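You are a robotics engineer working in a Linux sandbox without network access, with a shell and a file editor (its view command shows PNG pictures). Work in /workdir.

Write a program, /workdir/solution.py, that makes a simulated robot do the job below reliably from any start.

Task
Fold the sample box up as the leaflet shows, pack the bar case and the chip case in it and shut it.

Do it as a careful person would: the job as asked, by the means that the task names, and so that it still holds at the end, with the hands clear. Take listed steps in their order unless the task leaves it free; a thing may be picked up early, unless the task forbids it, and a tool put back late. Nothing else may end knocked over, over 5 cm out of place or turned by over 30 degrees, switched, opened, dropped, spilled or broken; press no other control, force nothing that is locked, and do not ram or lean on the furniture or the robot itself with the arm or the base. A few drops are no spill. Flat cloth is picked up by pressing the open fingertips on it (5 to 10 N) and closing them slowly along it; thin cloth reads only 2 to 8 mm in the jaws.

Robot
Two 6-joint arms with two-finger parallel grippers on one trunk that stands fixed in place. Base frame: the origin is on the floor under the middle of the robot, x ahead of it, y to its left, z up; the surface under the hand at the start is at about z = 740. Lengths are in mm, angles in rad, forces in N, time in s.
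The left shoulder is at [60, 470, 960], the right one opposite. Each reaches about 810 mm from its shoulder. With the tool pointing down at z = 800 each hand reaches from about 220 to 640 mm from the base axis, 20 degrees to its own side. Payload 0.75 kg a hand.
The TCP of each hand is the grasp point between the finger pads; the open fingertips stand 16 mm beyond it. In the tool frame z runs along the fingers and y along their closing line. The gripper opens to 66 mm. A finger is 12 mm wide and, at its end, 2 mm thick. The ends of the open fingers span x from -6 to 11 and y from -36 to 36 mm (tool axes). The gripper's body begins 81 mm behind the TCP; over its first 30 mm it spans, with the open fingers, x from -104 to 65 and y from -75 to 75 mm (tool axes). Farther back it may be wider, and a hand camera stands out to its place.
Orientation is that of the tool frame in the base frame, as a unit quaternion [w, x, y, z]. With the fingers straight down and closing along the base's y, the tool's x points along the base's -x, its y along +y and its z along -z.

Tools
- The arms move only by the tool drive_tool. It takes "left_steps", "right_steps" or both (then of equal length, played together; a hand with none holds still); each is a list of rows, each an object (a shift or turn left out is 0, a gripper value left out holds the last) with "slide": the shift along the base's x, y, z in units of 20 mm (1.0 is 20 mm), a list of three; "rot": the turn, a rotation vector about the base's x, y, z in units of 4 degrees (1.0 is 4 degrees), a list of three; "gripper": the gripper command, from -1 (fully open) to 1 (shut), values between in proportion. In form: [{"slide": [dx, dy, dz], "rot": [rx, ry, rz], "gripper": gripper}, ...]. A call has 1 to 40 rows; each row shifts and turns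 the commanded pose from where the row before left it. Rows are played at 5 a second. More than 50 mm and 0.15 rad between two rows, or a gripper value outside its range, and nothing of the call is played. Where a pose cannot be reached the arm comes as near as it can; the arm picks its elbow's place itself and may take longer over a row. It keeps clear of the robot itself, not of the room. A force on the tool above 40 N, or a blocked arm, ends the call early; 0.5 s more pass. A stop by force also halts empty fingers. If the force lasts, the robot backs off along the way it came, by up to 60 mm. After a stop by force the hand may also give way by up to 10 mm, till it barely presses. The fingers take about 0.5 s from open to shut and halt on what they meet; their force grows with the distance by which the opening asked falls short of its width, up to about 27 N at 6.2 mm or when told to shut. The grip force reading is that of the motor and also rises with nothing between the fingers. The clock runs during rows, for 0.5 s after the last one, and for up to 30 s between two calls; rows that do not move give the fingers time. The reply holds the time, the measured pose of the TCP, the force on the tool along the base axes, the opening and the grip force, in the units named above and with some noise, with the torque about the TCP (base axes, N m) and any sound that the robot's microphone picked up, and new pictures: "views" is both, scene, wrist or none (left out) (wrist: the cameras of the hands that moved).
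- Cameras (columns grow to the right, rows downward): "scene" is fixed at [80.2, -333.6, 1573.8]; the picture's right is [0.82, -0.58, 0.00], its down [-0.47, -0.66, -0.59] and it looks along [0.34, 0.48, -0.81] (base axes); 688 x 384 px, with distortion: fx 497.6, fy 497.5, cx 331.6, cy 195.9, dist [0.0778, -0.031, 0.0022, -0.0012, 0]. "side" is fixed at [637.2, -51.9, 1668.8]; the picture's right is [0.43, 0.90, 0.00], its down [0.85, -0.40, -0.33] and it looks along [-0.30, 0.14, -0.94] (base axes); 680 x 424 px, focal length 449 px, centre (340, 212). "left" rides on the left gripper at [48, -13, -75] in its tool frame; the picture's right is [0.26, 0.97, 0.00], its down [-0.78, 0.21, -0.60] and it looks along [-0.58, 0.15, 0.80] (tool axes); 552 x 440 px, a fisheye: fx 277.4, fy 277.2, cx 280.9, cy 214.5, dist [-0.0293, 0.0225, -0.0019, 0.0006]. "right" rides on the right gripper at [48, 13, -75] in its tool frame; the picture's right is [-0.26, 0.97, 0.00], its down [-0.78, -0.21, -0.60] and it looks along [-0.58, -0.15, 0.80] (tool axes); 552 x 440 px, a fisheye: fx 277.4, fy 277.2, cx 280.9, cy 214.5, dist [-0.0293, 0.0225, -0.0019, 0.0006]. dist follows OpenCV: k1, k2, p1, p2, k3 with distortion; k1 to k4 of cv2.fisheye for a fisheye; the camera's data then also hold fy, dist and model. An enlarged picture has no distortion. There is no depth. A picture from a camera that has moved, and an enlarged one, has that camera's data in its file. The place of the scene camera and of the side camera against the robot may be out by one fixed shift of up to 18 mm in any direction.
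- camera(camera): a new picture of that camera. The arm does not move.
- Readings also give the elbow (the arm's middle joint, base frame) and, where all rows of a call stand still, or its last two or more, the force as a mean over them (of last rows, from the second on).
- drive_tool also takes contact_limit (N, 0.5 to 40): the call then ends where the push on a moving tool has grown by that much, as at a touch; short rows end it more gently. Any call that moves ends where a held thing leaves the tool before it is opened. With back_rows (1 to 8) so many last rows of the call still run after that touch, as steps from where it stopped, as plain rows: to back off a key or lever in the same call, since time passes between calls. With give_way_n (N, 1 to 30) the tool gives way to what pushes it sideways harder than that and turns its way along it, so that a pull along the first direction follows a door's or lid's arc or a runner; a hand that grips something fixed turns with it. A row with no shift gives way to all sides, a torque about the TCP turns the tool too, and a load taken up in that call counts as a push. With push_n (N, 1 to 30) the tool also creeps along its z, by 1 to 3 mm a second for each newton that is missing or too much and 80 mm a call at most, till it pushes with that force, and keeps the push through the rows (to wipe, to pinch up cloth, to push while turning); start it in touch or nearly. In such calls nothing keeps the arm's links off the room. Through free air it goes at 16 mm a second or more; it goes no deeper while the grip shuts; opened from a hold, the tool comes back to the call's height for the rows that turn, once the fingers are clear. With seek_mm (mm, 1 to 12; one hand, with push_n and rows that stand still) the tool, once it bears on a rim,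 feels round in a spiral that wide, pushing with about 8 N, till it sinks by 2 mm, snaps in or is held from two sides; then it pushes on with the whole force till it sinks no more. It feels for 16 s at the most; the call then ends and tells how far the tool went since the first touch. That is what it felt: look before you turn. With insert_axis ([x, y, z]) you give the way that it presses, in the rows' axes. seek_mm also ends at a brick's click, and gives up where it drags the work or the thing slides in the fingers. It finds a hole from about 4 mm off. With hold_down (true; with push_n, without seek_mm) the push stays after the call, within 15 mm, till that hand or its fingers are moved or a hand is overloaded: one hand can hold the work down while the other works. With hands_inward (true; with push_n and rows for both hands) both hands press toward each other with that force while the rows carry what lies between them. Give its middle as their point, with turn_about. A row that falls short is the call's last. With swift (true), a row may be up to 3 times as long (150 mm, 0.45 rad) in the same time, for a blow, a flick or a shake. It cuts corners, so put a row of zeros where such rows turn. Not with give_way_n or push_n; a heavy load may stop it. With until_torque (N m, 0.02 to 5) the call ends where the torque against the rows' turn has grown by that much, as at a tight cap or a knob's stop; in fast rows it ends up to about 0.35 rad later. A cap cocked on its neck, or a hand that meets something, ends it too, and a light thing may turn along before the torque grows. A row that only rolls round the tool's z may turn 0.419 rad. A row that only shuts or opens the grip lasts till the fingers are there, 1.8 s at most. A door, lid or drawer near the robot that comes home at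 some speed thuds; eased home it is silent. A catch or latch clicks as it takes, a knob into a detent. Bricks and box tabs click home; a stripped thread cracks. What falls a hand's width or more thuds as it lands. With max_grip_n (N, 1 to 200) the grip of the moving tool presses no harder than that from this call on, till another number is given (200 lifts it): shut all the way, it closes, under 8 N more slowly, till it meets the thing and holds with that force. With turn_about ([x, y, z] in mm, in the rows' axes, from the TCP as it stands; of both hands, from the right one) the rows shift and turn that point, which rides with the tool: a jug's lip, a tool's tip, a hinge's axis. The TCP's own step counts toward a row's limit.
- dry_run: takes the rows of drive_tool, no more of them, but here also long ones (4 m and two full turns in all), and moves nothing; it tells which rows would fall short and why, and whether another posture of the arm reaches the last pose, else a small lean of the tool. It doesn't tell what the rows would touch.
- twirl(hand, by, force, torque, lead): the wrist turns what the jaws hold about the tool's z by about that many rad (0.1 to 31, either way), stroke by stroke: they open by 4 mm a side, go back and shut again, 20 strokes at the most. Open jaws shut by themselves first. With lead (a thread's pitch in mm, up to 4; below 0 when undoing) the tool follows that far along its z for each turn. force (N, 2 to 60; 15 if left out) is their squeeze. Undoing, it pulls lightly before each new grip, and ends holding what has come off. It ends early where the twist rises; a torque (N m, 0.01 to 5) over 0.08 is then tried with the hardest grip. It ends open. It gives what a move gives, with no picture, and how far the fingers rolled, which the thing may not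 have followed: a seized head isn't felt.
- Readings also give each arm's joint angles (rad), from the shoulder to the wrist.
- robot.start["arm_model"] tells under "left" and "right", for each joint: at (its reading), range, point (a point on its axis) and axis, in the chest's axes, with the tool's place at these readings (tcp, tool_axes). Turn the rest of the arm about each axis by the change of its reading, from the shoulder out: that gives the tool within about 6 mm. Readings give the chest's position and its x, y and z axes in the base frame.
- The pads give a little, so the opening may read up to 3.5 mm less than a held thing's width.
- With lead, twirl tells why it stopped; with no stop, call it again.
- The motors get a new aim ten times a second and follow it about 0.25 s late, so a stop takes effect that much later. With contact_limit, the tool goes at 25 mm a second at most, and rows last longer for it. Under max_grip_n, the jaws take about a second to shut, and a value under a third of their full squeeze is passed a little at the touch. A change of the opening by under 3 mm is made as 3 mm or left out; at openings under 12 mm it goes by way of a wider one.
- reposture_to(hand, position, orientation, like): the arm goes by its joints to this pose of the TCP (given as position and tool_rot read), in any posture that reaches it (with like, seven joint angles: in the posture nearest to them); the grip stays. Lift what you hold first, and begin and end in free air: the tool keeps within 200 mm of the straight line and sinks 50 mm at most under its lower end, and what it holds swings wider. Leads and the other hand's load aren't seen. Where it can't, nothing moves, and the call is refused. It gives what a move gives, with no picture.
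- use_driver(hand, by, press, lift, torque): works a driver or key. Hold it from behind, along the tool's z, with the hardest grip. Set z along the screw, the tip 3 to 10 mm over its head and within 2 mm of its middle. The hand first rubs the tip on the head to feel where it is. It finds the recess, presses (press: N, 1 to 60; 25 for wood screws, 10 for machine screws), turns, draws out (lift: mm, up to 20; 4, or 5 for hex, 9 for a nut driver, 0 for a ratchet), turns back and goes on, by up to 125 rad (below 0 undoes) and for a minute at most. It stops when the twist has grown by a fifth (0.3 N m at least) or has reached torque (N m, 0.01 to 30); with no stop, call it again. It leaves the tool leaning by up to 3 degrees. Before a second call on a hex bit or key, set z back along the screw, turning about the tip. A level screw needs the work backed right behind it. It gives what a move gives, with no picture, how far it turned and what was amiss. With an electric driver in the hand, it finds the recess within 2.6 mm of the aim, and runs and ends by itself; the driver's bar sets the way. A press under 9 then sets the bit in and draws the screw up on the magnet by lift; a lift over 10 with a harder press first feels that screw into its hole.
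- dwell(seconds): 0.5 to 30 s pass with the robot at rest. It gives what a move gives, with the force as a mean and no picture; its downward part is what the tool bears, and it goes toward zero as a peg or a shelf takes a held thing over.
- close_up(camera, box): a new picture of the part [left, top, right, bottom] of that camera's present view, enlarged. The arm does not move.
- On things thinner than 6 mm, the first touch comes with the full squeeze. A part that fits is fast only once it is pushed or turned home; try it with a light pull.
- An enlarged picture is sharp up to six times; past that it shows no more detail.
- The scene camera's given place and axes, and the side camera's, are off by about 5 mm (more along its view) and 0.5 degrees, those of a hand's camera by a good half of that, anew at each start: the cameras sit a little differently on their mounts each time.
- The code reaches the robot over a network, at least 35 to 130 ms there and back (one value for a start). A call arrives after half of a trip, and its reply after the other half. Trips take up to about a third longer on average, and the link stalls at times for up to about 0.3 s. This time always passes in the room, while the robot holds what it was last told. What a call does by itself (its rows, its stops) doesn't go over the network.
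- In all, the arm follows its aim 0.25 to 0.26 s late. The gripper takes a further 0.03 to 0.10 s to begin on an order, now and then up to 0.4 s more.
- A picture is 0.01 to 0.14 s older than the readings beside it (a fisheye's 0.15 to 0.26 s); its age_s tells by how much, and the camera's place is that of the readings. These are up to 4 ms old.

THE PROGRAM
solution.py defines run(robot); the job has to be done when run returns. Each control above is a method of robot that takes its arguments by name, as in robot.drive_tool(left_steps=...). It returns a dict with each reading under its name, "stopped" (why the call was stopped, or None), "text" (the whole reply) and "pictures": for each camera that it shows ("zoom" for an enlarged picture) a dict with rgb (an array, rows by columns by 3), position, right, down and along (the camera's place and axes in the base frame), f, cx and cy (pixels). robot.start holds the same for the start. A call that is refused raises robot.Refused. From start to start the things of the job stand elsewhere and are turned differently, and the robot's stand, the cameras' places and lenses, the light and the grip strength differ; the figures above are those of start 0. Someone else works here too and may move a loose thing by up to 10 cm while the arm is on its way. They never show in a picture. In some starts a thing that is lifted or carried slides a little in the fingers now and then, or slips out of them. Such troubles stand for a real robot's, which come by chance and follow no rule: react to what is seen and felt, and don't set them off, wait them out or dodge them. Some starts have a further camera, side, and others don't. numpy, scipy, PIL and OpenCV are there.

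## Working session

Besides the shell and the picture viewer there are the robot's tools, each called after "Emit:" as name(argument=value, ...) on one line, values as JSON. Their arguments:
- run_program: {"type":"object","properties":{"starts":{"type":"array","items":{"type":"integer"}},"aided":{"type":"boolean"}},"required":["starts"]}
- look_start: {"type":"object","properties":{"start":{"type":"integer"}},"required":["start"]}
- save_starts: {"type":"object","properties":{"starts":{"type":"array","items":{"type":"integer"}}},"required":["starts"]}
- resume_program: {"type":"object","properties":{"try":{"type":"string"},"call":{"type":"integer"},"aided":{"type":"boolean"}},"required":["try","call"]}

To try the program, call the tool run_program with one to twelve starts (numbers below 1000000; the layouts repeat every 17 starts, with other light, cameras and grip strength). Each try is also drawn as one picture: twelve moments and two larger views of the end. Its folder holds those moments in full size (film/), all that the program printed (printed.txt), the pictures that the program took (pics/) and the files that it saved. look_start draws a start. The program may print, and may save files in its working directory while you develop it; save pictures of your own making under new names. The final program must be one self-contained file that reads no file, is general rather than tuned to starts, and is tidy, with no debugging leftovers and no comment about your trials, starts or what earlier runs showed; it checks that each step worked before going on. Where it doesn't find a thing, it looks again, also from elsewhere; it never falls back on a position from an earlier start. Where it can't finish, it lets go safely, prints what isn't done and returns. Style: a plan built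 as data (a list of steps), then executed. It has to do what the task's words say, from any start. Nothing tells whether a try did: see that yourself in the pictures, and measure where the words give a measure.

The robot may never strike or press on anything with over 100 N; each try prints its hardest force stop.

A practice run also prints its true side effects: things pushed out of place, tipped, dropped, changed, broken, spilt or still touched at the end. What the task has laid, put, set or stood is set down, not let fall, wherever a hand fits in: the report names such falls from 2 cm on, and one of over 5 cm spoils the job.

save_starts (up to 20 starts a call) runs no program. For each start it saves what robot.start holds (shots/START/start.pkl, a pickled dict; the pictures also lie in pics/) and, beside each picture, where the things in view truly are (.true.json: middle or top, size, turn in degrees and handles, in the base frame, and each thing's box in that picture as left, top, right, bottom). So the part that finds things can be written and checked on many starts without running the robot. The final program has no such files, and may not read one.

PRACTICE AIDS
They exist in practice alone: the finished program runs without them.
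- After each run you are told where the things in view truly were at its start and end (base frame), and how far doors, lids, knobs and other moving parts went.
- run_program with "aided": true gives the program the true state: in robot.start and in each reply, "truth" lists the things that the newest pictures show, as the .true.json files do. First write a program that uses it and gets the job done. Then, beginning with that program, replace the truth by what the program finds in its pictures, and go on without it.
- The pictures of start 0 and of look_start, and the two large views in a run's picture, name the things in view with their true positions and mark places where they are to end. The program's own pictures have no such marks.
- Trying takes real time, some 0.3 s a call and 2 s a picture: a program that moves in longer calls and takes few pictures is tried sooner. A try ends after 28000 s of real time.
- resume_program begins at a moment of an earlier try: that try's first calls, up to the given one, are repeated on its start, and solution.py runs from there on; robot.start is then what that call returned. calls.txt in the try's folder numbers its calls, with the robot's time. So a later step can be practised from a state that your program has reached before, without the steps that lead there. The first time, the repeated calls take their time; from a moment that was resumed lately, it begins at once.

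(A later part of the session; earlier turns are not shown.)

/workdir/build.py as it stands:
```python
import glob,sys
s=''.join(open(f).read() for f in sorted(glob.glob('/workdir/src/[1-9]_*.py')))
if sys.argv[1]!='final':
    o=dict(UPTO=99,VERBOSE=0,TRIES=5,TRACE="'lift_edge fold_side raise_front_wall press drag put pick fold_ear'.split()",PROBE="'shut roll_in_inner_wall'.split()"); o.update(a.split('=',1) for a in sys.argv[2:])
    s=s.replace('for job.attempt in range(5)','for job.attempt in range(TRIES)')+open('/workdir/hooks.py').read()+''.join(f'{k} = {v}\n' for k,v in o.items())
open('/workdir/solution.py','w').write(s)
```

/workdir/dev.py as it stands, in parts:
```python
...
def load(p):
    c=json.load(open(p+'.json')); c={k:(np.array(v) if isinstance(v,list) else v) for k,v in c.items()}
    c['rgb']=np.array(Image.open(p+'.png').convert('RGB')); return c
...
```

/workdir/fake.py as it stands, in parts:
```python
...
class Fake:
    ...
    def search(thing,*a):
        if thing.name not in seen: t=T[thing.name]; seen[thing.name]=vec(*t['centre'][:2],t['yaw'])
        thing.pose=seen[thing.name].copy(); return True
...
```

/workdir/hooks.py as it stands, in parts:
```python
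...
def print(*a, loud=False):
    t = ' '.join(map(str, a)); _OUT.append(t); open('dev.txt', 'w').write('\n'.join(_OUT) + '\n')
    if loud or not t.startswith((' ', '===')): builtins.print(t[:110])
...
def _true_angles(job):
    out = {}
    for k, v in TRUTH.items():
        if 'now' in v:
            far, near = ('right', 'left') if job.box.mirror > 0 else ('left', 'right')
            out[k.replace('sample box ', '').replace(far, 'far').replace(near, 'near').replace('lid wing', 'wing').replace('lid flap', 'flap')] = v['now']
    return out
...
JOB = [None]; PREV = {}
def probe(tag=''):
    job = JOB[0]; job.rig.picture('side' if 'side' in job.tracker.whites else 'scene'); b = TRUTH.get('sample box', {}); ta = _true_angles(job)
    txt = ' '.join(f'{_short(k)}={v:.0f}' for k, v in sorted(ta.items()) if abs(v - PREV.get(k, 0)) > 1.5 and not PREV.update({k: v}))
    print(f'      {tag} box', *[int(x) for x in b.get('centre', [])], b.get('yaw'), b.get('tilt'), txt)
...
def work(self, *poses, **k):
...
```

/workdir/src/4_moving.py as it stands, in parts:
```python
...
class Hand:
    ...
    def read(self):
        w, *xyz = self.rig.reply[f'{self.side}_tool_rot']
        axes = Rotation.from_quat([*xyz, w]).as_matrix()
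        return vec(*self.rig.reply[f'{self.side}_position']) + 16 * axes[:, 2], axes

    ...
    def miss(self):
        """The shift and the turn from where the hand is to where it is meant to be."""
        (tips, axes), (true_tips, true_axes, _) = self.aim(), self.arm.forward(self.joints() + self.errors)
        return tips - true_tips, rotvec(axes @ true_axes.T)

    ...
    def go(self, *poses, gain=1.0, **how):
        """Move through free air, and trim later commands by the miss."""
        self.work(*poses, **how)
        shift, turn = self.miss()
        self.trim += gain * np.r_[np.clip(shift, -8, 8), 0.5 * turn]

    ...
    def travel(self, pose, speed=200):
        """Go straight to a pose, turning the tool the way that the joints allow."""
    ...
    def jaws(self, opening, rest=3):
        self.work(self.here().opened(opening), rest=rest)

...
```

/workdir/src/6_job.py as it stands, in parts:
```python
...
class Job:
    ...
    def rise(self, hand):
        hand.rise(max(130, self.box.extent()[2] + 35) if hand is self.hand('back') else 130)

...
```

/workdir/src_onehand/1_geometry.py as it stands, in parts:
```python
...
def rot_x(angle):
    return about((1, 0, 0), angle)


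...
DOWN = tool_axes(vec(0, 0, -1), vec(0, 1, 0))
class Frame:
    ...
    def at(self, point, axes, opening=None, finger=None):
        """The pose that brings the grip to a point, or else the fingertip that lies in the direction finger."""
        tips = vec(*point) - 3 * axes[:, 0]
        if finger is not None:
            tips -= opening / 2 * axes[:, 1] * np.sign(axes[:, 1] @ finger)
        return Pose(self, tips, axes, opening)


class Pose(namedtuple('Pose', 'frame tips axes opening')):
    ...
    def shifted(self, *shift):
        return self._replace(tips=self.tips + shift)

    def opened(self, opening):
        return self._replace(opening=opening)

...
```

```bash
cd /workdir
for s in 55 63 66 51 54 59; do echo "##### $s"; awk '/=== 12 /{p=1} /=== 14 /{p=0} p' runs/069_start$s/dev.txt | cut -c1-150 | head -16; done
```

```text
##### 55
=== 12 raise the front wall | call 336 t 604
   STOP[340] stopped in row 17 (right hand): the held thing left the tool; the commanded pose is now the measured
  [348]r sam 132/0 mv[-0.4  1.4 -1.4] d[ 0.2 -2.4 -0.1] fw=88/90 wt=80/70 iw=100/109
=== 13 roll in the inner wall | call 349 t 629
    [350]l release:5 e[ 5.  -7.9  8.8] F[-3  4 -2] w1.9/20.2
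    [353]l withdraw:5 e[ 6.1 -7.9 10.1] F[ 7 -5  1] w65.8/0.0
    [364]r press:7 e[-2.5 -2.4  0.3] F[ 4  1 20] w55.9/0.4
seat the tabs: the tabs have not clicked home
    [382]r press:7 e[-3.6 -2.7 -1.9] F[-5 -4 22] w55.9/0.2
seat the tabs: the tabs have not clicked home
  [395]r sam 120/0 mv[-0.8 -1.9 -0.4] d[ 2.  -1.9  0.1] fbe=96/91
    [400]r press:7 e[-3.9 -2.2 -1.7] F[ 6  2 21] w55.9/0.0
seat the tabs: the tabs have not clicked home
  [413]r sam 117/0 mv[-0.9 -1.2 -0.4] d[ 2.9 -0.3 -0.4] nbe=94/91
    [418]r press:7 e[-2.1 -3.3  0.8] F[ 9  6 24] w55.9/0.3
seat the tabs: the tabs have not clicked home
##### 63
=== 12 raise the front wall | call 263 t 477
   STOP[267] stopped in row 16 (right hand): the held thing left the tool; the commanded pose is now the measured
  [276]r sam 138/0 mv[-1.   0.1 -0.5] d[9.9 1.8 1.2] fw=89/90 wt=80/70 iw=100/109
=== 13 roll in the inner wall | call 277 t 502
    [292]r press:7 e[-0.6 -1.8  1.9] F[ 1  0 18] w55.6/0.0
seat the tabs: the tabs have not clicked home
  [305]r sam 128/0 mv[ 0.1 -0.  -0.3] d[10.3  4.   0.9] fs=89/90
    [308]r press:7 e[ 0.  -1.1  2.3] F[ 5  4 21] w55.6/0.0
seat the tabs: the tabs have not clicked home
    [324]r press:7 e[ 0.1 -0.6  1.6] F[10  9 25] w55.9/0.6
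seat the tabs: the tabs have not clicked home
    [342]r press:7 e[-0.4 -1.5  2.2] F[ 8  6 29] w55.9/0.4
seat the tabs: the tabs have not clicked home
Not done: seat the tabs
##### 66
=== 12 raise the front wall | call 345 t 633
  [356]l sam 127/0 mv[-2.1 -1.8  0.5] d[ 0.8  1.3 -0.2] fw=88/90 wt=80/70 iw=100/109
=== 13 roll in the inner wall | call 357 t 658
    [369]l press:7 e[-3.2 -1.6 -1.6] F[ 2  0 22] w56.0/0.1
seat the tabs: the tabs have not clicked home
    [384]l press:7 e[-1.5 -1.7  0.4] F[ 5  3 19] w56.0/0.0
seat the tabs: the tabs have not clicked home
    [402]l press:7 e[-3.3 -3.4 -1.7] F[ 5  2 21] w56.0/0.0
seat the tabs: the tabs have not clicked home
    [417]l press:7 e[-1.  -1.8  0.2] F[ 5  5 26] w56.0/0.1
seat the tabs: the tabs have not clicked home
Not done: seat the tabs
##### 51
=== 12 raise the front wall | call 328 t 595
   STOP[332] stopped in row 16 (right hand): the held thing left the tool; the commanded pose is now the measured
   ![337] heard: click, click
  [341]r sam 132/0 mv[-1.2  1.7 -1.3] d[-0.2  1.1 -0. ] fw=88/90
=== 13 roll in the inner wall | call 342 t 620
    [346]l withdraw:5 e[ 5.8 -4.  10.2] F[ 7 -4  0] w65.9/0.1
    [355]r press:7 e[-1.1 -2.2 -0.9] F[ 5  4 16] w55.7/0.4
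##### 54
=== 12 raise the front wall | call 448 t 800
  [459]r sam 139/0 mv[-1.7  1.  -0.7] d[ 4.1 -0.2 -0.2] fw=88/90
=== 13 roll in the inner wall | call 460 t 824
   ![475] heard: click, click
    [475]r press:7 e[-1.4 -0.6  1.3] F[ 2  1 17] w55.7/0.8
##### 59
=== 12 raise the front wall | call 320 t 579
  [331]r sam 128/0 mv[-2.   0.4 -0.4] d[ 4.  -1.  -0.5] fw=88/90
=== 13 roll in the inner wall | call 332 t 602
   ![347] heard: click, click
    [347]r press:7 e[-2.6 -0.7  0.2] F[-1  1 18] w55.4/0.0
```

```bash
cd /workdir; cat > t.py <<'E'
import pickle,glob,re
for f in sorted(glob.glob('runs/06[129]_start*/log.pkl')):
    try: LOG=pickle.load(open(f,'rb'))[0]
    except Exception as e: print(f,e); continue
    txt=open(f.replace('log.pkl','dev.txt')).read()
    m=re.search(r'=== 1[23] roll in the inner wall \| call (\d+)',txt)
    if not m: continue
    n=int(m[1]); e=[l for l in LOG if l['n']<=n][-1]; ta=e['ta']
    m0=re.search(r'=== 1[12] raise the front wall \| call (\d+)',txt); n0=int(m0[1]); e0=[l for l in LOG if l['n']<=n0][-1]['ta']
    print(f[5:-8],n-n0,'before',[round(e0.get(k,-1)) for k in ('front wall','wall top','inner wall','near side','far side','near front ear','far front ear')],'after',[round(ta.get(k,-1),1) for k in ('front wall','wall top','inner wall')],re.findall(r'!\[(\d+)\] heard: (click.*)',txt),n)
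E
python3 t.py; sed -n '335,349p' runs/069_start55/calls.txt | cut -c1-200
```

```text
062_start35 15 before [48, 1, 9, 88, 90, 91, 91] after [89.6, 80.1, 99.1] [('435', 'click, click')] 440
062_start37 12 before [49, 1, 9, 89, 90, 91, 92] after [89.7, 77.0, 102.2] [('366', 'click, click')] 351
062_start38 14 before [48, 1, 9, 89, 90, 91, 92] after [89.6, 79.1, 100.1] [('347', 'click, click')] 352
062_start39 14 before [48, 1, 9, 88, 91, 91, 92] after [89.6, 79.1, 100.1] [('401', 'click, click')] 406
062_start40 12 before [50, 1, 10, 89, 90, 91, 90] after [89.7, 77.2, 102.0] [('367', 'click, click')] 352
062_start41 12 before [50, 1, 10, 89, 91, 91, 92] after [89.6, 77.8, 101.3] [('324', 'click, click')] 312
062_start43 13 before [48, 1, 9, 88, 90, 91, 92] after [89.6, 77.9, 101.2] [('362', 'click, click')] 350
062_start44 12 before [50, 1, 9, 89, 90, 91, 91] after [89.7, 76.9, 102.2] [('361', 'click, click')] 348
062_start45 12 before [50, 1, 9, 89, 90, 91, 91] after [89.6, 78.2, 100.9] [('348', 'click, click')] 333
062_start49 14 before [49, 1, 9, 89, 90, 91, 91] after [89.6, 79.4, 99.8] [('368', 'click, click')] 353
062_start50 12 before [50, 1, 10, 89, 90, 90, 91] after [89.6, 77.9, 101.3] [('401', 'click, click')] 387
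069_start51 14 before [50, 1, 9, 90, 90, 91, 92] after [89.6, 79.8, 99.4] [('337', 'click, click')] 342
069_start54 12 before [49, 1, 9, 88, 90, 91, 92] after [89.7, 77.0, 102.2] [('475', 'click, click')] 460
069_start55 13 before [50, 1, 9, 89, 91, 91, 91] after [89.8, 69.6, 108.8] [] 349
069_start56 13 before [48, 1, 9, 90, 90, 91, 92] after [89.6, 77.6, 101.5] [('422', 'click, click')] 410
069_start59 12 before [50, 1, 9, 89, 90, 91, 91] after [89.6, 77.8, 101.3] [('347', 'click, click')] 332
069_start61 16 before [50, 1, 9, 90, 90, 91, 91] after [89.7, 75.2, 103.9] [('347', 'click, click')] 334
069_start63 14 before [49, 1, 10, 89, 90, 91, 92] after [89.8, 69.6, 108.8] [] 277
069_start65 14 before [50, 1, 9, 88, 90, 91, 92] after [89.6, 77.6, 101.5] [('359', 'click, click')] 344
069_start66 12 before [49, 1, 9, 89, 90, 91, 91] after [89.8, 69.6, 108.8] [] 357
069_start67 14 before [50, 1, 9, 89, 90, 91, 92] after [89.6, 79.8, 99.4] [('336', 'click, click')] 341
335 602.7 s camera
336 604.2 s dwell
337 605.8 s drive_tool
338 607.2 s drive_tool
339 611.6 s drive_tool
340 615.7 s drive_tool
341 617.0 s drive_tool
342 618.7 s drive_tool
343 620.7 s drive_tool
344 623.4 s drive_tool
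345 624.5 s drive_tool
346 625.9 s drive_tool
347 627.6 s drive_tool
348 627.6 s camera
349 629.2 s dwell
```

```bash
cd /workdir; awk '/=== 11 /{p=1} p' runs/069_start60/dev.txt | cut -c1-170 | head -50; echo; awk '/=== 3 /{p=1} p' runs/069_start64/dev.txt | cut -c1-150 | head -70
```

```text
=== 11 fold in the near front ear | call 325 t 590
    [334]l press:5 e[-1.5  0.3 -1.5] F[ 5 -5  0] w1.8/33.4
    [335]l press:7 e[-2.1  1.3 -1.3] F[ 4 -5 13] w1.8/33.1
    [342]r lift_edge:10 e[-1.5 -3.7 -1.2] F[ 0 -2 16] w65.1/0.0
    [343]r lift_edge:11 e[-1.8 -2.9 -1.2] F[-6 -8 10] w57.0/0.2
    [344]r lift_edge:12 e[ 3.   4.  -1.4] F[-2 -5  4] w56.5/0.0
    [345]r lift_edge:13 e[ 2.4  0.7 -1.2] F[10 12 -4] w65.6/0.0
    [346]r lift_edge:14 e[ 2.3  0.7 -0.1] F[ 8  8 -2] w65.6/0.0
  [347]r sam 58/0 mv[1.2 0.8 0.6] d[ 0.7 -5.5 -0.1] iw=7/6
    [348]r raise_front_wall:12 e[ 3.4 -0.4  0.4] F[ 9  5 -3] w59.6/0.1
    [349]r raise_front_wall:13 e[-0.5 -0.1  0.1] F[2 1 3] w51.7/0.0
    [350]r raise_front_wall:14 e[ 2.8 -2.5  0.4] F[-8 -9  1] w51.9/0.7
    [352]r raise_front_wall:16 e[1.5 1.1 1.4] F[ 8  6 -3] w59.6/0.1
  [353]r sam 108/0 mv[-1.1  3.2 -0. ] d[ 0.7 -2.3 -0.2] fw=49/50
=== 12 raise the front wall | call 354 t 636
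   STOP[358] stopped in row 16 (right hand): the held thing left the tool; the commanded pose is now the measured
  [367]r sam 140/20 mv[ 1.8 -0.8 -1.1] d[ 0.5 -4.  -0.3] fw=52/52 wt=80/54 iw=100/60
roll in the inner wall: the front wall stands at 52 degrees
    [375]r withdraw:5 e[6.1 5.5 9.3] F[7 5 1] w65.6/0.1
  [376]l sam 185/0 mv[-0.1  2.6 -0.3] d[ 0.4 -1.5 -0.6] fw=53/52 wt=74/54 iw=100/60 fbe=96/89
  [377]r sam 111/2 mv[-1.7 -5.3  0.1] d[-1.3 -6.8 -0.5] fw=55/52 wt=74/54 iw=100/60
    [386]l press:5 e[-1.2 -0.7 -0.2] F[-8  6  1] w1.8/32.9
    [387]l press:7 e[-3.2  0.4 -0.3] F[ 9 -9 16] w2.0/33.0
    [391]r roll_in_inner_wall:25 e[ 1.5  9.4 15.9] F[ 8 16  5] w43.6/29.9
   STOP[392] stopped in row 6 (right hand): the held thing left the tool; the commanded pose is now the measured 
  [399]r sam 128/21 mv[-2.3  1.2  0.6] d[ 1.3 -3.6 -0.5] fw=52/52 wt=80/36 iw=100/71
roll in the inner wall: the front wall stands at 52 degrees
  [408]l sam 184/0 mv[-1.1  3.  -0.1] d[ 0.1 -0.6 -0.6] fw=54/52 wt=69/36 iw=100/70 fbe=96/81
  [409]r sam 127/0 mv[ 2.  -0.1  0.7] d[ 2.2 -0.7  0.1] fw=45/52 wt=32/36 iw=92/70
    [416]l press:5 e[ 1.4 -0.7  0. ] F[-7  5  4] w1.8/32.6
    [417]l press:7 e[-1.8  1.8 -0. ] F[ 11 -10  16] w2.0/33.3
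    [421]r roll_in_inner_wall:25 e[ 1.1  9.5 18.1] F[ 7 15  6] w46.9/31.6
    [422]r roll_in_inner_wall:27 e[ 0.8  9.3 15. ] F[ 7 14  3] w47.3/32.2
    [424]r roll_in_inner_wall:30 e[ 1.1 12.8 13.2] F[-1  2  6] w46.2/29.0
    [426]r roll_in_inner_wall:30 e[ 2.   8.6 10.1] F[-2 -2  5] w48.4/33.5
    [428]r roll_in_inner_wall:30 e[2.2 9.3 7.7] F[-1 -2  1] w47.3/33.1
roll in the inner wall: the tabs stick on the base
  [441]l sam 181/0 mv[-6.2  9.5  0.1] d[ 1.9 -4.2 -0.1] fw=47/52 wt=60/16 iw=62/70
  [442]r sam 96/0 mv[1.8 2.7 0.4] d[ 3.7 -1.5  0.4] fw=44/52 wt=54/16 iw=56/70
  [443]l sam 178/0 mv[-2.4 -1.9 -0.5] d[ 1.3 -3.4 -0.1] wt=57/16
  [446]r sam 73/2 mv[1.4 1.1 0.1] d[ 2.  -5.7 -0.4] wt=56/26
    [451]r press:7 e[-1.1 -2.8 -0.4] F[ 5  6 14] w11.9/0.0
  [456]l sam 178/0 mv[-2.3  6.8 -0.2] d[ 0.7 -3.2 -0.6] iw=60/70
    [464]l press:5 e[ 0.1 -1.7  3. ] F[ 8 -9  0] w1.8/33.4
    [465]l press:7 e[-0.7 -1.1  3. ] F[ 4 -7 20] w1.8/33.2
    [469]r roll_in_inner_wall:25 e[ 4.9  4.7 14.5] F[ 8 10  5] w47.3/31.3
    [470]r roll_in_inner_wall:27 e[ 4.6  6.3 11.5] F[14 16 -4] w47.1/30.5
    [472]r roll_in_inner_wall:30 e[6.2 7.1 7.8] F[ 2 -1  0] w48.2/32.6
roll in the inner wall: the tabs stick on the base
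Not done: roll in the inner wall

=== 3 bring the blank between the hands | call 115 t 145
=== 4 learn the errors of both hands | call 138 t 192
   errors [ 24.2   9.  -13.8 -42.1 -21.4 -27.3] [ -8.6  -3.6   1.4 -13.9  20.  -40.3]
    [147]r press:7 e[-1.5 -0.4  2. ] F[ 3  2 21] w56.0/0.3
    [154]l lift_edge:10 e[-1.5  2.3  1.4] F[-2  3 18] w65.6/0.1
    [155]l lift_edge:11 e[-0.2  2.2  1. ] F[-5  3 13] w59.8/0.4
    [156]l lift_edge:12 e[ 3.   0.1 -0. ] F[-6  5 10] w58.2/0.1
    [157]l lift_edge:13 e[ 1.  -0.9  0.2] F[ 5 -6 -4] w65.9/0.1
    [158]l lift_edge:14 e[ 1.1 -1.1 -0.7] F[ 7 -8 -3] w65.9/0.1
  [159]l sam 121/0 mv[0.5 1.3 0.3] d[-0.5 -4.3 -0. ] ns=1/0
fold up the near side: the near side stands at 1 degrees
  [168]l sam 201/0 mv[ 0.8  0.5 -0.4] d[ 1.3 -3.8 -0.4] ns=-0
  [169]r sam 159/0 mv[0.1 0.6 0.1] d[ 1.4 -3.2 -0.3] ns=1
    [176]r press:7 e[ 0.3 -0.9  1.1] F[ 0 -2 21] w56.0/0.2
    [183]l lift_edge:10 e[-1.7  3.5  1.5] F[ 1 -1 22] w65.9/0.1
    [184]l lift_edge:11 e[-0.3  3.3  1.5] F[-5  3 14] w60.2/0.4
    [185]l lift_edge:12 e[2.6 1.5 0.5] F[-4  4 11] w58.2/0.1
    [186]l lift_edge:13 e[1.4 0.3 0.3] F[ 8 -8 -4] w65.9/0.0
    [187]l lift_edge:14 e[ 0.9 -1.  -0.1] F[ 6 -8 -4] w65.9/0.1
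  [188]l sam 126/1 mv[-0.3  1.2 -0.1] d[-0.4 -3.6 -0.2] ns=0/0
fold up the near side: the near side stands at 0 degrees
  [197]l sam 203/0 mv[ 1.3  0.4 -0.3] d[ 1.  -4.1 -0.5] ns=1
  [198]r sam 158/0 mv[0.3 0.9 0.2] d[ 1.3 -3.2 -0.3] ns=-0
    [204]r press:7 e[-0.3 -0.   1.1] F[ 7  6 22] w55.7/0.1
    [211]l lift_edge:10 e[-0.6  1.8  1.3] F[ 0 -1 22] w65.9/0.1
    [212]l lift_edge:11 e[0.1 1.9 1.5] F[-2 -1 12] w61.1/3.4
    [213]l lift_edge:12 e[ 3.4 -0.4  0.4] F[-3  2 10] w58.6/0.1
    [214]l lift_edge:13 e[ 0.4 -1.2  0.4] F[ 3 -3 -4] w65.6/0.0
    [215]l lift_edge:14 e[ 1.4 -2.7  0.9] F[ 7 -9 -5] w65.6/0.1
  [216]l sam 162/0 mv[-0.   1.2 -0.2] d[ 0.1 -2.3 -0.3] ns=11/10
    [217]l fold_side:12 e[ 0.4 -1.5  0.6] F[ 6 -9 -3] w65.6/0.0
    [218]l fold_side:13 e[-0.4  1.5  0.4] F[ 2 -3  3] w65.6/0.0
    [219]l fold_side:15 e[-2.7 -3.9  1.8] F[-9  7  3] w65.9/0.1
    [220]l fold_side:16 e[-1.7 -4.   3.2] F[-21  11  20] w65.9/1.8
    [222]l fold_side:18 e[ 0.8 -2.3 -1.3] F[-2  1 -6] w65.6/0.0
  [223]l sam 174/0 mv[ 2.9 -0.9 -0.9] d[ 1.  -3.2 -0.3] ns=88/90 nbe=-16/-18 nfe=-17/-18
=== 5 fold up the near side | call 224 t 337
  [230]l sam 209/0 mv[ 0.6 -1.   0. ] d[ 1.6 -4.2 -0.3] nbe=-16/-18 nfe=-17/-18
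  [231]r sam 154/0 mv[-0.2  0.8  0.1] d[ 1.3 -3.4 -0.2] nbe=-16/-18 nfe=-17/-18
  [233]r sam 122/0 mv[ 0.3 -0.9 -0.1] d[ 1.6 -4.3 -0.3] nbe=-19/-18 nfe=-30/-18
    [238]r press:7 e[-1.1 -1.9  0.6] F[ 4  5 13] w11.8/0.4
  [243]l sam 196/0 mv[10.3  3.5 -0.5] d[ 1.3 -3.5 -0.7] nbe=-19/-18 nfe=-30/-18
  [244]r sam 158/0 mv[-0.2  1.   0.1] d[ 1.1 -2.5 -0.6] nbe=-19/-18 nfe=-30/-18
=== 6 draw the box nearer | call 245 t 372
  [246]l sam 195/0 mv[ 0.4 -0.9 -0.1] d[ 1.5 -3.3 -0.7] nbe=-19/-18 nfe=-30/-18
  [247]r sam 158/0 mv[-0.4  0.6  0.1] d[ 1.1 -2.8 -0.6] nbe=-19/-18 nfe=-30/-18
  [249]r sam 122/0 mv[-0.9 -1.1 -0.1] d[ 0.1 -3.9 -0.7] nbe=-19/-18 nfe=-18/-18
    [254]r press:7 e[-0.4 -1.3  0.7] F[ 2  1 20] w55.7/0.0
  [256]l sam 109/0 mv[ 0.6 -0.1  0. ] d[ 0.8 -3.9 -0.7] nbe=-19/-18 nfe=-18/-18
    [260]l lift_edge:10 e[0.  0.5 2.6] F[ 6 -3 20] w64.6/0.0
    [261]l lift_edge:11 e[2.1 1.9 2.5] F[ 18 -10   9] w61.1/4.6
    [262]l lift_edge:12 e[-2.9  3.4  1.1] F[ 1  1 10] w58.6/0.1
    [263]l lift_edge:13 e[0.5 0.3 0.8] F[-7  8  5] w65.6/0.2
    [264]l lift_edge:14 e[ 1.2 -2.9  7.3] F[-6  4 -2] w65.6/0.1
  [265]l sam 96/4 mv[-2.5  1.   0.8] d[ 0.3 -3.9 -0.9] fs=-0/0 nbe=-19/-18 nfe=-18/-18
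fold up the far side: the far side stands at -0 degrees
  [274]l sam 196/0 mv[ 1.1  0.7 -0.1] d[ 1.4 -4.2 -1. ] fs=-0 nbe=-19/-18 nfe=-18/-18
  [275]r sam 157/0 mv[-0.1  0.8  0.1] d[ 1.3 -3.4 -1. ] fs=0 nbe=-19/-18 nfe=-18/-18
  [276]l sam 196/0 mv[ 0.3 -0.6 -0. ] d[ 1.6 -4.  -1. ] nbe=-19/-18 nfe=-18/-18
  [277]r sam 157/0 mv[-0.2  0.4  0. ] d[ 1.4 -3.6 -0.9] nbe=-19/-18 nfe=-18/-18
  [279]r sam 118/0 mv[ 0.3 -0.2 -0.5] d[ 1.7 -3.9 -1.4] nbe=-19/-18 nfe=-17/-18
    [284]r press:7 e[-1.6 -1.3  0.9] F[ 3  0 23] w55.7/0.3
  [286]l sam 108/2 mv[-0.8 -0.1  0.3] d[ 1.  -4.  -1.1] nbe=-19/-18 nfe=-17/-18
    [288]l lift_edge:10 e[-0.3  0.6  2.8] F[ 8 -8 19] w65.3/0.1
    [289]l lift_edge:11 e[1.8 1.2 2.7] F[ 9 -5 10] w60.5/3.6
    [290]l lift_edge:12 e[-2.6  2.4  1.2] F[ 0 -1 10] w58.2/0.1
    [291]l lift_edge:13 e[1.3 0.4 0.7] F[-8  7  5] w65.9/0.1
    [292]l lift_edge:14 e[ 2.2 -0.9  4. ] F[-4  4 -3] w65.9/0.1
  [293]l sam 99/1 mv[-0.1 -0.6  0.1] d[ 0.9 -4.6 -1. ] fs=-0/0 nbe=-19/-18 nfe=-17/-18
fold up the far side: the far side stands at -0 degrees
```

```bash
cd /workdir; cat > lifts.py <<'E'
import glob,re,sys
rows=[]
for f in sorted(glob.glob('runs/%s_start*/dev.txt'%sys.argv[1])):
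    L=open(f).read().split('\n')
    for i,l in enumerate(L):
        if 'lift_edge:10' in l:
            g=lambda s:(re.search(r'e\[(.*?)\]',s)[1].split(),re.search(r'w([\d.]+)/([\d.]+)',s).groups())
            blk=[x for x in L[i:i+9] if 'lift_edge' in x]; res=next((x for x in L[i:i+10] if ' sam ' in x),'')
            m=re.search(r' (ns|fs|iw|f)=(\S+)',res.split(']')[-1]); d=re.search(r' d\[(.*?)\]',res)
            if not m or len(blk)<3: continue
            a,b,c=map(g,blk[:3])
            rows.append((m[1],float(m[2].split('/')[-1]),f'{f[5:-8]:12s} {m[1]:2s} {m[2]:6s} e10 {" ".join(a[0]):15s} e11 {" ".join(b[0]):15s} w{b[1][0]}/{b[1][1]:4s} e12 {" ".join(c[0]):15s} w{c[1][0]}/{c[1][1]:4s} d {d and " ".join(d[1].split())}'))
for r in sorted(rows):
    if r[0] in sys.argv[2:]: print(r[2])
E
python3 lifts.py '06[29]' ns fs
```

```text
062_start35  fs 50/0   e10 -1.7 0.2 2.     e11 0.4 2.3 2.1     w61.4/3.9  e12 -3.5 3.9 0.7    w59.2/0.0  d -0.2 -5.7 -2.5
069_start64  fs -0/0   e10 -0.3 0.6 2.8    e11 1.8 1.2 2.7     w60.5/3.6  e12 -2.6 2.4 1.2    w58.2/0.1  d 0.9 -4.6 -1.
069_start64  fs -0/0   e10 0. 0.5 2.6      e11 2.1 1.9 2.5     w61.1/4.6  e12 -2.9 3.4 1.1    w58.6/0.1  d 0.3 -3.9 -0.9
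069_start54  fs 1/1    e10 -0.6 2.1 0.9    e11 0.9 3.4 0.7     w62.4/8.1  e12 -1.3 2.6 1.     w59.1/0.1  d 4.7 0.8 -0.3
062_start39  fs 2/2    e10 0. 0.6 1.3      e11 1.4 2.1 1.5     w62.9/9.9  e12 -1.3 1.6 1.1    w58.8/0.0  d -5.1 -2.3 -1.
069_start64  fs 2/2    e10 -0.2 2. 1.      e11 1.4 3.1 1.2     w63.4/10.5 e12 -2.2 4.2 1.     w58.6/0.0  d 0.7 -3. -0.3
069_start64  fs 4/4    e10 0.2 2.6 1.      e11 1.9 3.3 1.2     w63.0/9.1  e12 -1.9 4.1 1.1    w58.9/0.1  d 1. -3.6 -0.5
069_start56  fs 6/6    e10 -0.4 2.1 0.8    e11 -1.7 4.3 1.1    w61.5/5.9  e12 -2.9 4. 0.7     w58.8/0.1  d 1.2 -1.6 -1.2
069_start54  fs 7/7    e10 -0.7 1.6 0.2    e11 1.1 2.4 0.4     w62.4/8.0  e12 -2. 2.5 0.4     w59.1/0.0  d 3.8 0.6 -0.7
069_start66  fs 7/7    e10 -1. 2.1 1.7     e11 -0.3 3.3 1.9    w62.1/7.4  e12 -1.8 3.4 0.8    w58.9/0.1  d 2.3 1.7 0.4
062_start44  fs 10/10  e10 -0.7 0.3 0.9    e11 -0.8 1.7 1.1    w62.5/11.3 e12 -3. 3.6 0.9     w58.4/0.1  d -6.1 4.1 -0.1
062_start45  fs 9/10   e10 -0.8 2.5 0.4    e11 1.4 3.2 0.7     w62.6/9.5  e12 -1.9 2.8 0.5    w58.8/0.1  d -0.4 -3.7 -0.8
069_start59  fs 10/10  e10 -1.7 1.5 1.5    e11 -0.2 1.5 1.4    w63.4/13.4 e12 -1.8 1.9 1.2    w58.7/0.1  d 5.8 -0.2 -0.1
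062_start43  fs 11/11  e10 -1.4 1.8 1.3    e11 -0. 2.5 1.4     w62.0/10.6 e12 -2. 2.6 1.1     w58.1/0.1  d 1.6 -4.8 -0.4
069_start67  fs 11/11  e10 -1.2 0.7 0.4    e11 -0.7 2.1 0.7    w62.1/10.6 e12 -1.7 0.8 0.7    w59.1/0.0  d 1.3 -0.3 -0.2
062_start38  fs 12/12  e10 -1.7 1.9 1.3    e11 -1.1 2.2 1.3    w63.9/11.5 e12 -1.3 1.1 2.1    w58.4/0.0  d 3.6 -1.8 -0.3
062_start37  fs 14/14  e10 -0.5 1.4 1.     e11 -0.6 2.8 0.9    w62.8/9.0  e12 -1.3 2.4 1.2    w60.8/2.9  d 7. -0.5 -0.5
062_start39  fs 14/14  e10 -0.4 1.9 0.8    e11 0.6 3.1 0.8     w62.9/11.6 e12 -2. 3.2 1.4     w60.2/2.7  d -4.7 -2.2 -0.4
062_start40  fs 14/14  e10 -0.9 2.2 1.1    e11 -0.8 2.7 1.3    w62.8/6.4  e12 -2.4 1.7 1.8    w60.9/2.5  d 6.8 -2.1 -0.8
062_start41  fs 13/14  e10 -2.2 1.5 1.4    e11 -0.1 2.1 1.5    w63.0/8.3  e12 -2. 2.5 1.5     w60.7/1.8  d 9.5 2.5 0.7
062_start49  fs 14/14  e10 -0.5 1.1 1.9    e11 1.5 1.2 2.3     w63.1/10.3 e12 -1. 2.8 1.      w60.4/1.9  d 0.2 2.7 0.6
062_start50  fs 14/14  e10 -0.3 2.1 1.1    e11 0.2 2.3 1.3     w63.4/12.7 e12 -2. 3.3 1.4     w60.2/2.3  d 1.1 -2.5 -0.4
069_start51  fs 14/14  e10 -0.9 0.8 1.3    e11 -0.6 1.3 1.7    w62.7/10.3 e12 -3.1 2.1 1.8    w60.5/2.9  d 2.5 1.3 -0.8
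069_start55  fs 13/14  e10 -0.9 1.2 1.2    e11 -1.2 1.4 1.4    w62.4/5.9  e12 -3.8 1.8 1.9    w60.5/1.6  d 3. -0.7 0.1
069_start60  fs 14/14  e10 -1.4 1.4 1.5    e11 0.5 2.2 1.6     w61.8/7.5  e12 -1.6 1.8 2.1    w60.3/2.8  d 1.2 -3.4 -0.8
069_start61  fs 14/14  e10 -1.1 1. 0.1     e11 -1.1 1.1 0.4    w64.8/10.6 e12 -2.2 2.6 1.1    w60.7/2.5  d -5.5 5. 0.8
069_start63  fs 15/14  e10 -1.7 1.2 1.2    e11 -1.2 1.3 1.2    w63.5/8.6  e12 -3.5 2.3 1.6    w60.5/2.4  d 13.3 0.8 0.7
069_start65  fs 13/14  e10 -0.9 1. 1.      e11 0.3 1.4 1.      w63.7/12.9 e12 -1.7 3.1 1.5    w60.5/2.4  d 4.8 -1.3 -0.1
069_start64  ns 0/0    e10 -1.7 3.5 1.5    e11 -0.3 3.3 1.5    w60.2/0.4  e12 2.6 1.5 0.5     w58.2/0.1  d -0.4 -3.6 -0.2
069_start64  ns 1/0    e10 -1.5 2.3 1.4    e11 -0.2 2.2 1.     w59.8/0.4  e12 3. 0.1 -0.      w58.2/0.1  d -0.5 -4.3 -0.
069_start54  ns 2/2    e10 -1.6 3.8 0.3    e11 -1.2 3.8 0.3    w61.9/7.9  e12 2.7 -0.2 -0.8   w58.8/0.0  d 4.9 0.5 -0.6
062_start45  ns 3/3    e10 -1.2 4.4 0.2    e11 -1.1 4.4 0.1    w60.9/5.0  e12 3.1 0. -1.1     w58.1/0.0  d 0.3 -2. -0.9
069_start66  ns 3/3    e10 -0.9 2.6 0.7    e11 -1.5 2.6 0.7    w63.0/10.2 e12 2.2 -1.2 0.8    w59.2/0.0  d 2.2 -0.6 -0.7
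062_start50  ns 5/5    e10 -1.2 4.9 0.8    e11 -1.6 4.9 0.9    w62.4/8.8  e12 2.2 1.4 -0.1    w58.6/0.1  d 0.7 -0.2 0.1
069_start56  ns 5/5    e10 -0.9 3.3 1.     e11 -2.9 3.4 1.2    w63.8/12.9 e12 0.7 0.8 0.4     w58.7/0.1  d 0.5 -2.6 -0.9
062_start49  ns 6/6    e10 -2.2 4. 1.6     e11 -1.5 4. 1.6     w60.1/3.0  e12 1.1 1.1 1.1     w57.4/0.0  d -0.7 0.3 -1.
069_start51  ns 6/6    e10 -1.3 3.3 1.4    e11 -2.1 3.3 1.3    w63.7/12.7 e12 1.6 0.3 0.8     w58.9/0.0  d 0.8 4. 0.2
069_start60  ns 7/7    e10 -2.7 3.1 1.     e11 -1.7 3.1 1.     w60.9/4.2  e12 1.4 1.4 -0.6    w57.9/0.1  d 0.4 -2.6 -0.6
069_start54  ns 8/8    e10 -1. 3.1 0.1     e11 -1.4 3.4 0.3    w61.9/6.7  e12 2.2 -1.6 -0.9   w58.8/0.1  d 3.5 -0.5 0.5
069_start66  ns 7/8    e10 -0.9 1.1 0.9    e11 -2.2 1.4 1.1    w61.1/7.1  e12 0.7 -1.3 0.8    w57.9/0.0  d 1.7 -0.5 -0.9
069_start65  ns 9/9    e10 -0.9 3. 1.3     e11 -0.7 2.8 0.9    w61.9/6.0  e12 2.3 0.6 0.2     w58.3/0.0  d 4.8 0. -0.4
062_start35  ns 11/10  e10 -0.5 2.3 1.4    e11 -1.1 2.6 1.8    w61.8/6.0  e12 3.8 -0. 1.1     w59.2/0.0  d -3.9 -6. -1.
069_start55  ns 10/10  e10 -2.6 4.2 0.9    e11 -2.5 4.3 0.7    w63.6/8.1  e12 2.3 2.3 -0.1    w58.3/0.0  d 2.6 -0.3 0.2
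069_start64  ns 11/10  e10 -0.6 1.8 1.3    e11 0.1 1.9 1.5     w61.1/3.4  e12 3.4 -0.4 0.4    w58.6/0.1  d 0.1 -2.3 -0.3
062_start39  ns 12/12  e10 -1. 3.4 1.1     e11 -0.5 3.4 1.4    w60.7/3.6  e12 2.2 1.9 0.2     w58.3/0.1  d -5.3 -2.7 -0.9
069_start67  ns 12/12  e10 -1.8 3.6 0.7    e11 -1.8 3.5 0.5    w61.9/7.3  e12 2. 1.2 0.       w59.1/0.0  d 0.1 0.6 0.5
062_start42  ns 13/13  e10 0.4 0.3 1.3     e11 0.3 0.3 1.6     w62.0/7.6  e12 0.8 -0.8 1.4    w59.8/0.3  d 3.2 2.2 0.7
062_start37  ns 14/14  e10 -0.5 2.2 0.4    e11 -1.9 2.1 0.6    w63.6/13.9 e12 -1. 2. 0.1      w60.2/3.6  d 6.7 0.6 -0.2
062_start41  ns 14/14  e10 -0.4 1.4 0.7    e11 -1.3 1.5 0.8    w64.0/14.1 e12 -0.3 1.2 0.6    w60.7/5.2  d 8.8 5.4 0.8
062_start43  ns 14/14  e10 -1.1 2. 2.2     e11 -1.5 2. 2.      w63.2/9.9  e12 -0. 1.8 1.9     w60.8/3.0  d 1.6 -3.5 -0.4
062_start44  ns 14/14  e10 -2.4 3.2 0.2    e11 -2. 3.5 0.2     w61.5/5.6  e12 -0.8 1.7 -0.1   w60.0/1.0  d -6.6 7.2 1.
062_start45  ns 13/14  e10 -1.3 4.5 0.3    e11 -0.8 4.6 0.4    w60.9/3.2  e12 0.8 3.5 -0.6    w59.5/0.1  d -0.1 -2.5 -0.2
069_start59  ns 14/14  e10 -0.8 0.8 1.9    e11 -1.1 0.9 1.9    w63.0/13.2 e12 -0.3 -0.2 1.9   w60.5/4.0  d 6.8 1.1 0.1
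069_start61  ns 14/14  e10 -0.4 1. -0.2    e11 -0.9 1.1 0.1    w63.6/8.8  e12 -0.1 0.1 0.1    w60.7/2.3  d -6.7 5.9 0.6
069_start63  ns 14/14  e10 -0.4 0.7 1.7    e11 -1.6 0.9 1.6    w65.1/12.4 e12 -0.5 1.1 1.7    w61.6/5.1  d 11.8 1.5 1.1
062_start38  ns 15/15  e10 -0.1 1.4 1.5    e11 -1.1 1.6 1.6    w64.4/11.0 e12 0.6 2.6 1.1     w62.1/5.6  d 2.3 -1. 0.4
062_start40  ns 15/15  e10 -0.7 1.8 1.4    e11 -1.4 1.7 1.7    w64.2/9.9  e12 -0.1 1.6 1.7    w61.9/5.3  d 6.2 -1.9 0.2
062_start49  ns 17/17  e10 -0.4 3.7 1.7    e11 -0.3 3.5 1.5    w62.4/8.5  e12 1.2 2.1 1.6     w60.5/2.0  d 0. -0.3 -0.9
062_start50  ns 16/17  e10 -1.3 1.5 1.1    e11 -1.5 1.5 1.3    w62.1/8.1  e12 -0.2 1.1 0.4    w59.8/0.8  d 0.8 -0.6 -0.1
069_start56  ns 17/17  e10 -1.8 2.6 1.5    e11 -2.1 2.7 1.8    w62.7/10.0 e12 -0.9 2.2 1.8    w60.5/2.6  d -0.5 -2.5 -1.
069_start51  ns 17/18  e10 -0.9 1.4 1.4    e11 -1.7 1.2 1.4    w63.7/13.3 e12 -0.7 0.4 1.     w60.8/2.6  d 1.4 3.3 -0.3
```

```bash
cd /workdir; python3 lifts.py '06[29]' iw f | cut -c1-130; cat > exp.py <<'E'
def experiment(self):
    hand = self.hand('front')
    def pinch(lean, opening): return self.box.at((-14, -58, 13), rot_x(lean) @ DOWN, opening, -V)
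    def P(tag):
        probe(f'{tag} w{hand.width}/{self.rig.reply[hand.side+"_grip_force"]} Fz{self.rig.reply[hand.side+"_wrist_force"][2]} e{-hand.miss()[0]}'); ta=_true_angles(self); print('          ',[ta.get(k) for k in ('front wall','wall top','inner wall')])
    hand.travel(pinch(0, 30).shifted(0,-10,80)); hand.go(pinch(0,30).shifted(0,-10,0),rest=1); P('down')
    hand.work(pinch(0,9).opened(0),rest=4); P('shut')
    hand.work(pinch(0,9).opened(None).shifted(0,0,-3),push=-12*Z,rest=3); P('bear')
    hand.work(pinch(0,9).opened(None),rest=2); P('relax')
    hand.jaws(30); P('open')
    hand.rise(120)
experiment(JOB[0])
E
python3 build.py dev TRIES=1 UPTO=14 "PROBE=[]" "BEFORE='exec(open(\"/workdir/exp.py\").read(),globals())'"
```

```text
062_start37  f  0/1    e10 -2.5 2.6 -0.5   e11 -2.7 2.8 -0.7   w54.8/4.3  e12 0.6 -2.8 -1.5   w52.0/0.0  d 5. 0.2 -0.1
069_start54  f  1/2    e10 -2.3 3.1 -0.8   e11 -2.4 3.2 -0.6   w53.2/0.2  e12 0.6 -2.2 -1.5   w52.1/0.1  d 4.9 0.4 -0.4
062_start38  f  10/10  e10 -0.2 1.9 -0.7   e11 -0.5 1.9 -0.7   w55.2/4.8  e12 0.5 -0.6 -1.1   w51.3/0.0  d 2.2 -0.3 0.2
062_start45  f  9/10   e10 -1.1 1.2 -1.3   e11 -1.1 1.9 -1.3   w54.7/5.0  e12 1.8 -3.1 -2.    w52.0/0.1  d 3.1 -2.6 0.
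069_start59  f  11/10  e10 -0.9 1.9 -0.6   e11 -1.2 2.3 -0.5   w54.4/3.5  e12 0.7 -1.2 -1.5   w51.8/0.0  d 4.9 0.7 -0.5
062_start44  f  11/11  e10 -0.7 0.9 -0.5   e11 -0.9 1.7 -0.3   w54.8/7.5  e12 1.1 -1.2 -1.2   w50.9/0.1  d -7.3 7.4 0.8
062_start37  f  11/12  e10 -3.2 1.6 -0.3   e11 -3.1 2.4 -0.4   w54.2/5.2  e12 0.1 -3.9 -1.4   w52.2/0.0  d 4.2 0.5 -0.3
062_start49  f  13/13  e10 -1.7 1.5 -0.1   e11 -1.6 3. -0.4    w56.2/9.7  e12 0.3 -2.7 -1.5   w52.0/0.1  d 0.9 -0.9 -0.2
062_start35  f  14/14  e10 -3.6 2.7 -1.2   e11 -3.3 2.9 -1.2   w53.8/3.2  e12 -2.6 1.8 -1.5   w52.2/0.1  d -2.6 -3.9 -0.4
062_start43  f  14/14  e10 -2.2 2.8 0.     e11 -2. 2.7 0.1     w53.8/1.4  e12 -1.3 1.3 -0.6   w52.3/0.0  d 1.8 -3.4 -0.4
069_start56  f  14/14  e10 -2.5 2.3 -1.    e11 -2.4 2.2 -0.6   w54.4/2.8  e12 -0.7 -0.7 -0.6  w52.0/0.1  d -2.4 0.3 -0.2
062_start39  f  15/15  e10 -2. 2.1 -0.8    e11 -2.2 2.4 -0.5   w54.7/4.1  e12 -1.2 1.3 -0.8   w53.0/0.1  d -4.8 -0.3 -0.7
062_start41  f  15/15  e10 -0.8 0.9 -0.7   e11 -0.7 1.6 -0.8   w55.8/7.3  e12 -0.3 0.8 -1.2   w53.5/1.0  d 8. 3.6 1.
062_start50  f  15/15  e10 -3. 2.1 -0.3    e11 -3.2 2. -0.1    w53.8/3.2  e12 -2.2 1. -0.8    w52.2/0.1  d 1.1 -1.1 0.2
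069_start51  f  16/15  e10 -3. 1.4 -0.     e11 -3.3 1.7 0.1    w55.7/7.8  e12 -1.6 0.5 -0.2   w53.8/1.6  d -0.5 3. 0.1
069_start61  f  16/15  e10 -3.5 1.1 -0.7   e11 -3.5 1.4 -0.1   w55.9/7.0  e12 -1.4 0.3 -0.5   w53.8/1.8  d -6.8 8.1 0.3
069_start65  f  14/15  e10 -2.9 1.7 -1.    e11 -2.9 1.9 -0.7   w55.4/9.2  e12 -2.5 1.2 -1.2   w53.3/2.2  d 7.4 -1.4 0.5
069_start67  f  16/15  e10 -3. 2.1 -1.1    e11 -3.4 2.2 -0.7   w55.5/7.9  e12 -1.8 0.4 -1.2   w53.6/1.4  d 2.1 -1.2 0.
062_start40  f  16/16  e10 -0.7 1.3 -0.    e11 -0.8 1.5 0.2    w55.8/6.2  e12 0.1 -0.1 0.3    w53.5/1.5  d 5. 0.7 0.4
069_start54  f  15/16  e10 -3.1 3.6 -1.    e11 -3. 3.9 -0.9    w53.2/1.9  e12 -0.6 1.5 -1.2   w53.2/1.2  d 5.1 0.5 0.2
069_start60  iw 7/6    e10 -1.5 -3.7 -1.2  e11 -1.8 -2.9 -1.2  w57.0/0.2  e12 3. 4. -1.4      w56.5/0.0  d 0.7 -5.5 -0.1
062_start35  iw 7/7    e10 -1.9 0. -1.6    e11 -2.1 -1.2 -1.3  w59.8/7.5  e12 -0.9 -0.4 -0.5  w58.6/3.1  d -3.3 -4.9 -1.
062_start38  iw 7/7    e10 -0.8 -1.8 -1.2  e11 -1.4 -2.1 -1.1  w58.9/3.9  e12 -0.1 -1.4 -1.   w58.2/2.2  d 1.9 -2.7 -0.6
062_start39  iw 7/7    e10 -1.4 -0.4 -1.9  e11 -1.9 -1.4 -1.5  w58.8/3.0  e12 -0.3 0. -1.     w57.8/1.5  d -3.9 -3.2 -0.6
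062_start40  iw 8/7    e10 -3.2 -1. -0.9   e11 -3.3 -0.7 -1.3  w59.4/4.6  e12 -1.2 0.6 -0.3   w58.6/3.7  d 5. -2.6 -0.1
062_start43  iw 7/7    e10 -1.8 -1.2 -1.1  e11 -2. -1. -0.8    w59.3/4.7  e12 -0.2 0.3 -0.1   w58.5/2.2  d 1.3 -5.4 -0.8
062_start44  iw 8/7    e10 -1.5 -1.4 -1.5  e11 -1.9 -1.8 -1.3  w60.0/7.3  e12 -0.7 -0.4 -1.   w59.0/4.2  d -7.1 3.8 0.4
062_start45  iw 7/7    e10 -3.5 -2.6 -2.3  e11 -4. -2.3 -2.    w58.5/2.7  e12 -1.2 -1.1 -1.5  w58.1/0.1  d 0. -2.4 -0.7
062_start49  iw 7/7    e10 -3. -2.1 -1.9   e11 -2.8 -1.9 -1.8  w59.0/3.2  e12 -0.2 -0.7 -1.2  w58.3/1.1  d 1.4 3. -0.2
069_start51  iw 7/7    e10 -2.2 -1.2 -1.8  e11 -2.5 -2.2 -1.7  w58.9/4.7  e12 -0.8 -1. -1.6   w58.2/2.5  d 0.3 0.6 -0.5
069_start54  iw 8/7    e10 -1.4 -1.2 -1.8  e11 -1.6 -1.4 -1.7  w59.1/5.3  e12 -0.4 -0.4 -1.4  w58.5/2.8  d 4.8 -0. -0.3
069_start55  iw 8/7    e10 -1.5 -1.4 -1.5  e11 -1.3 -1.4 -1.3  w60.5/6.2  e12 -0.1 -0.1 -0.9  w59.5/4.8  d 0.5 -3.8 -0.7
069_start56  iw 7/7    e10 -1.3 -1.6 -1.6  e11 -1.6 -1.5 -1.3  w58.8/5.2  e12 -0.7 0. -0.7    w58.1/1.9  d -2.4 -3.4 -1.2
069_start59  iw 7/7    e10 -1.7 -1.4 -1.5  e11 -2.4 -1.4 -1.1  w58.0/0.7  e12 0.5 0. -0.8     w57.6/0.0  d 4.6 -2.9 -0.6
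069_start61  iw 7/7    e10 -2.1 -1.9 -1.7  e11 -2.6 -1.7 -1.2  w58.8/2.9  e12 -0.2 0. -1.3    w58.3/2.2  d -7.1 4. 0.1
069_start65  iw 8/7    e10 -2.6 -1.5 -1.   e11 -2.4 -1.7 -0.8  w59.0/4.5  e12 -0.3 0.1 -0.2   w58.3/2.1  d 6. -4.7 -0.3
069_start66  iw 7/7    e10 -0.8 -1. -2.    e11 -0.9 -1.6 -2.2  w60.2/7.6  e12 0.5 -0.8 -1.8   w58.6/2.5  d 1.2 1.9 -0.4
069_start67  iw 9/7    e10 -1.9 -1.6 -2.   e11 -2.5 -1.5 -1.6  w58.9/4.3  e12 -0.9 -0.4 -1.4  w58.1/2.1  d 1. -2.8 -0.1
062_start37  iw 8/8    e10 -1.3 -1.1 -0.6  e11 -1.8 -1. -0.2   w59.4/5.5  e12 -0.3 0.2 0.3    w58.6/3.6  d 5. -3.7 -0.6
062_start41  iw 8/8    e10 -2.5 -2.4 -1.9  e11 -2.9 -2.3 -1.8  w58.4/2.2  e12 -0.3 -0.8 -1.3  w57.8/0.1  d 8. 2.1 1.2
062_start50  iw 7/8    e10 -1.8 -2.2 -1.   e11 -2.2 -2.4 -1.   w57.9/3.3  e12 -0.5 -1.1 -0.5  w57.3/0.9  d 0.4 -3.6 -0.6
069_start63  iw 8/8    e10 -1.3 -1.5 -1.1  e11 -1.4 -1.6 -1.2  w60.2/6.5  e12 0. -0.3 -0.     w59.4/4.8  d 10.5 0.4 0.8
```

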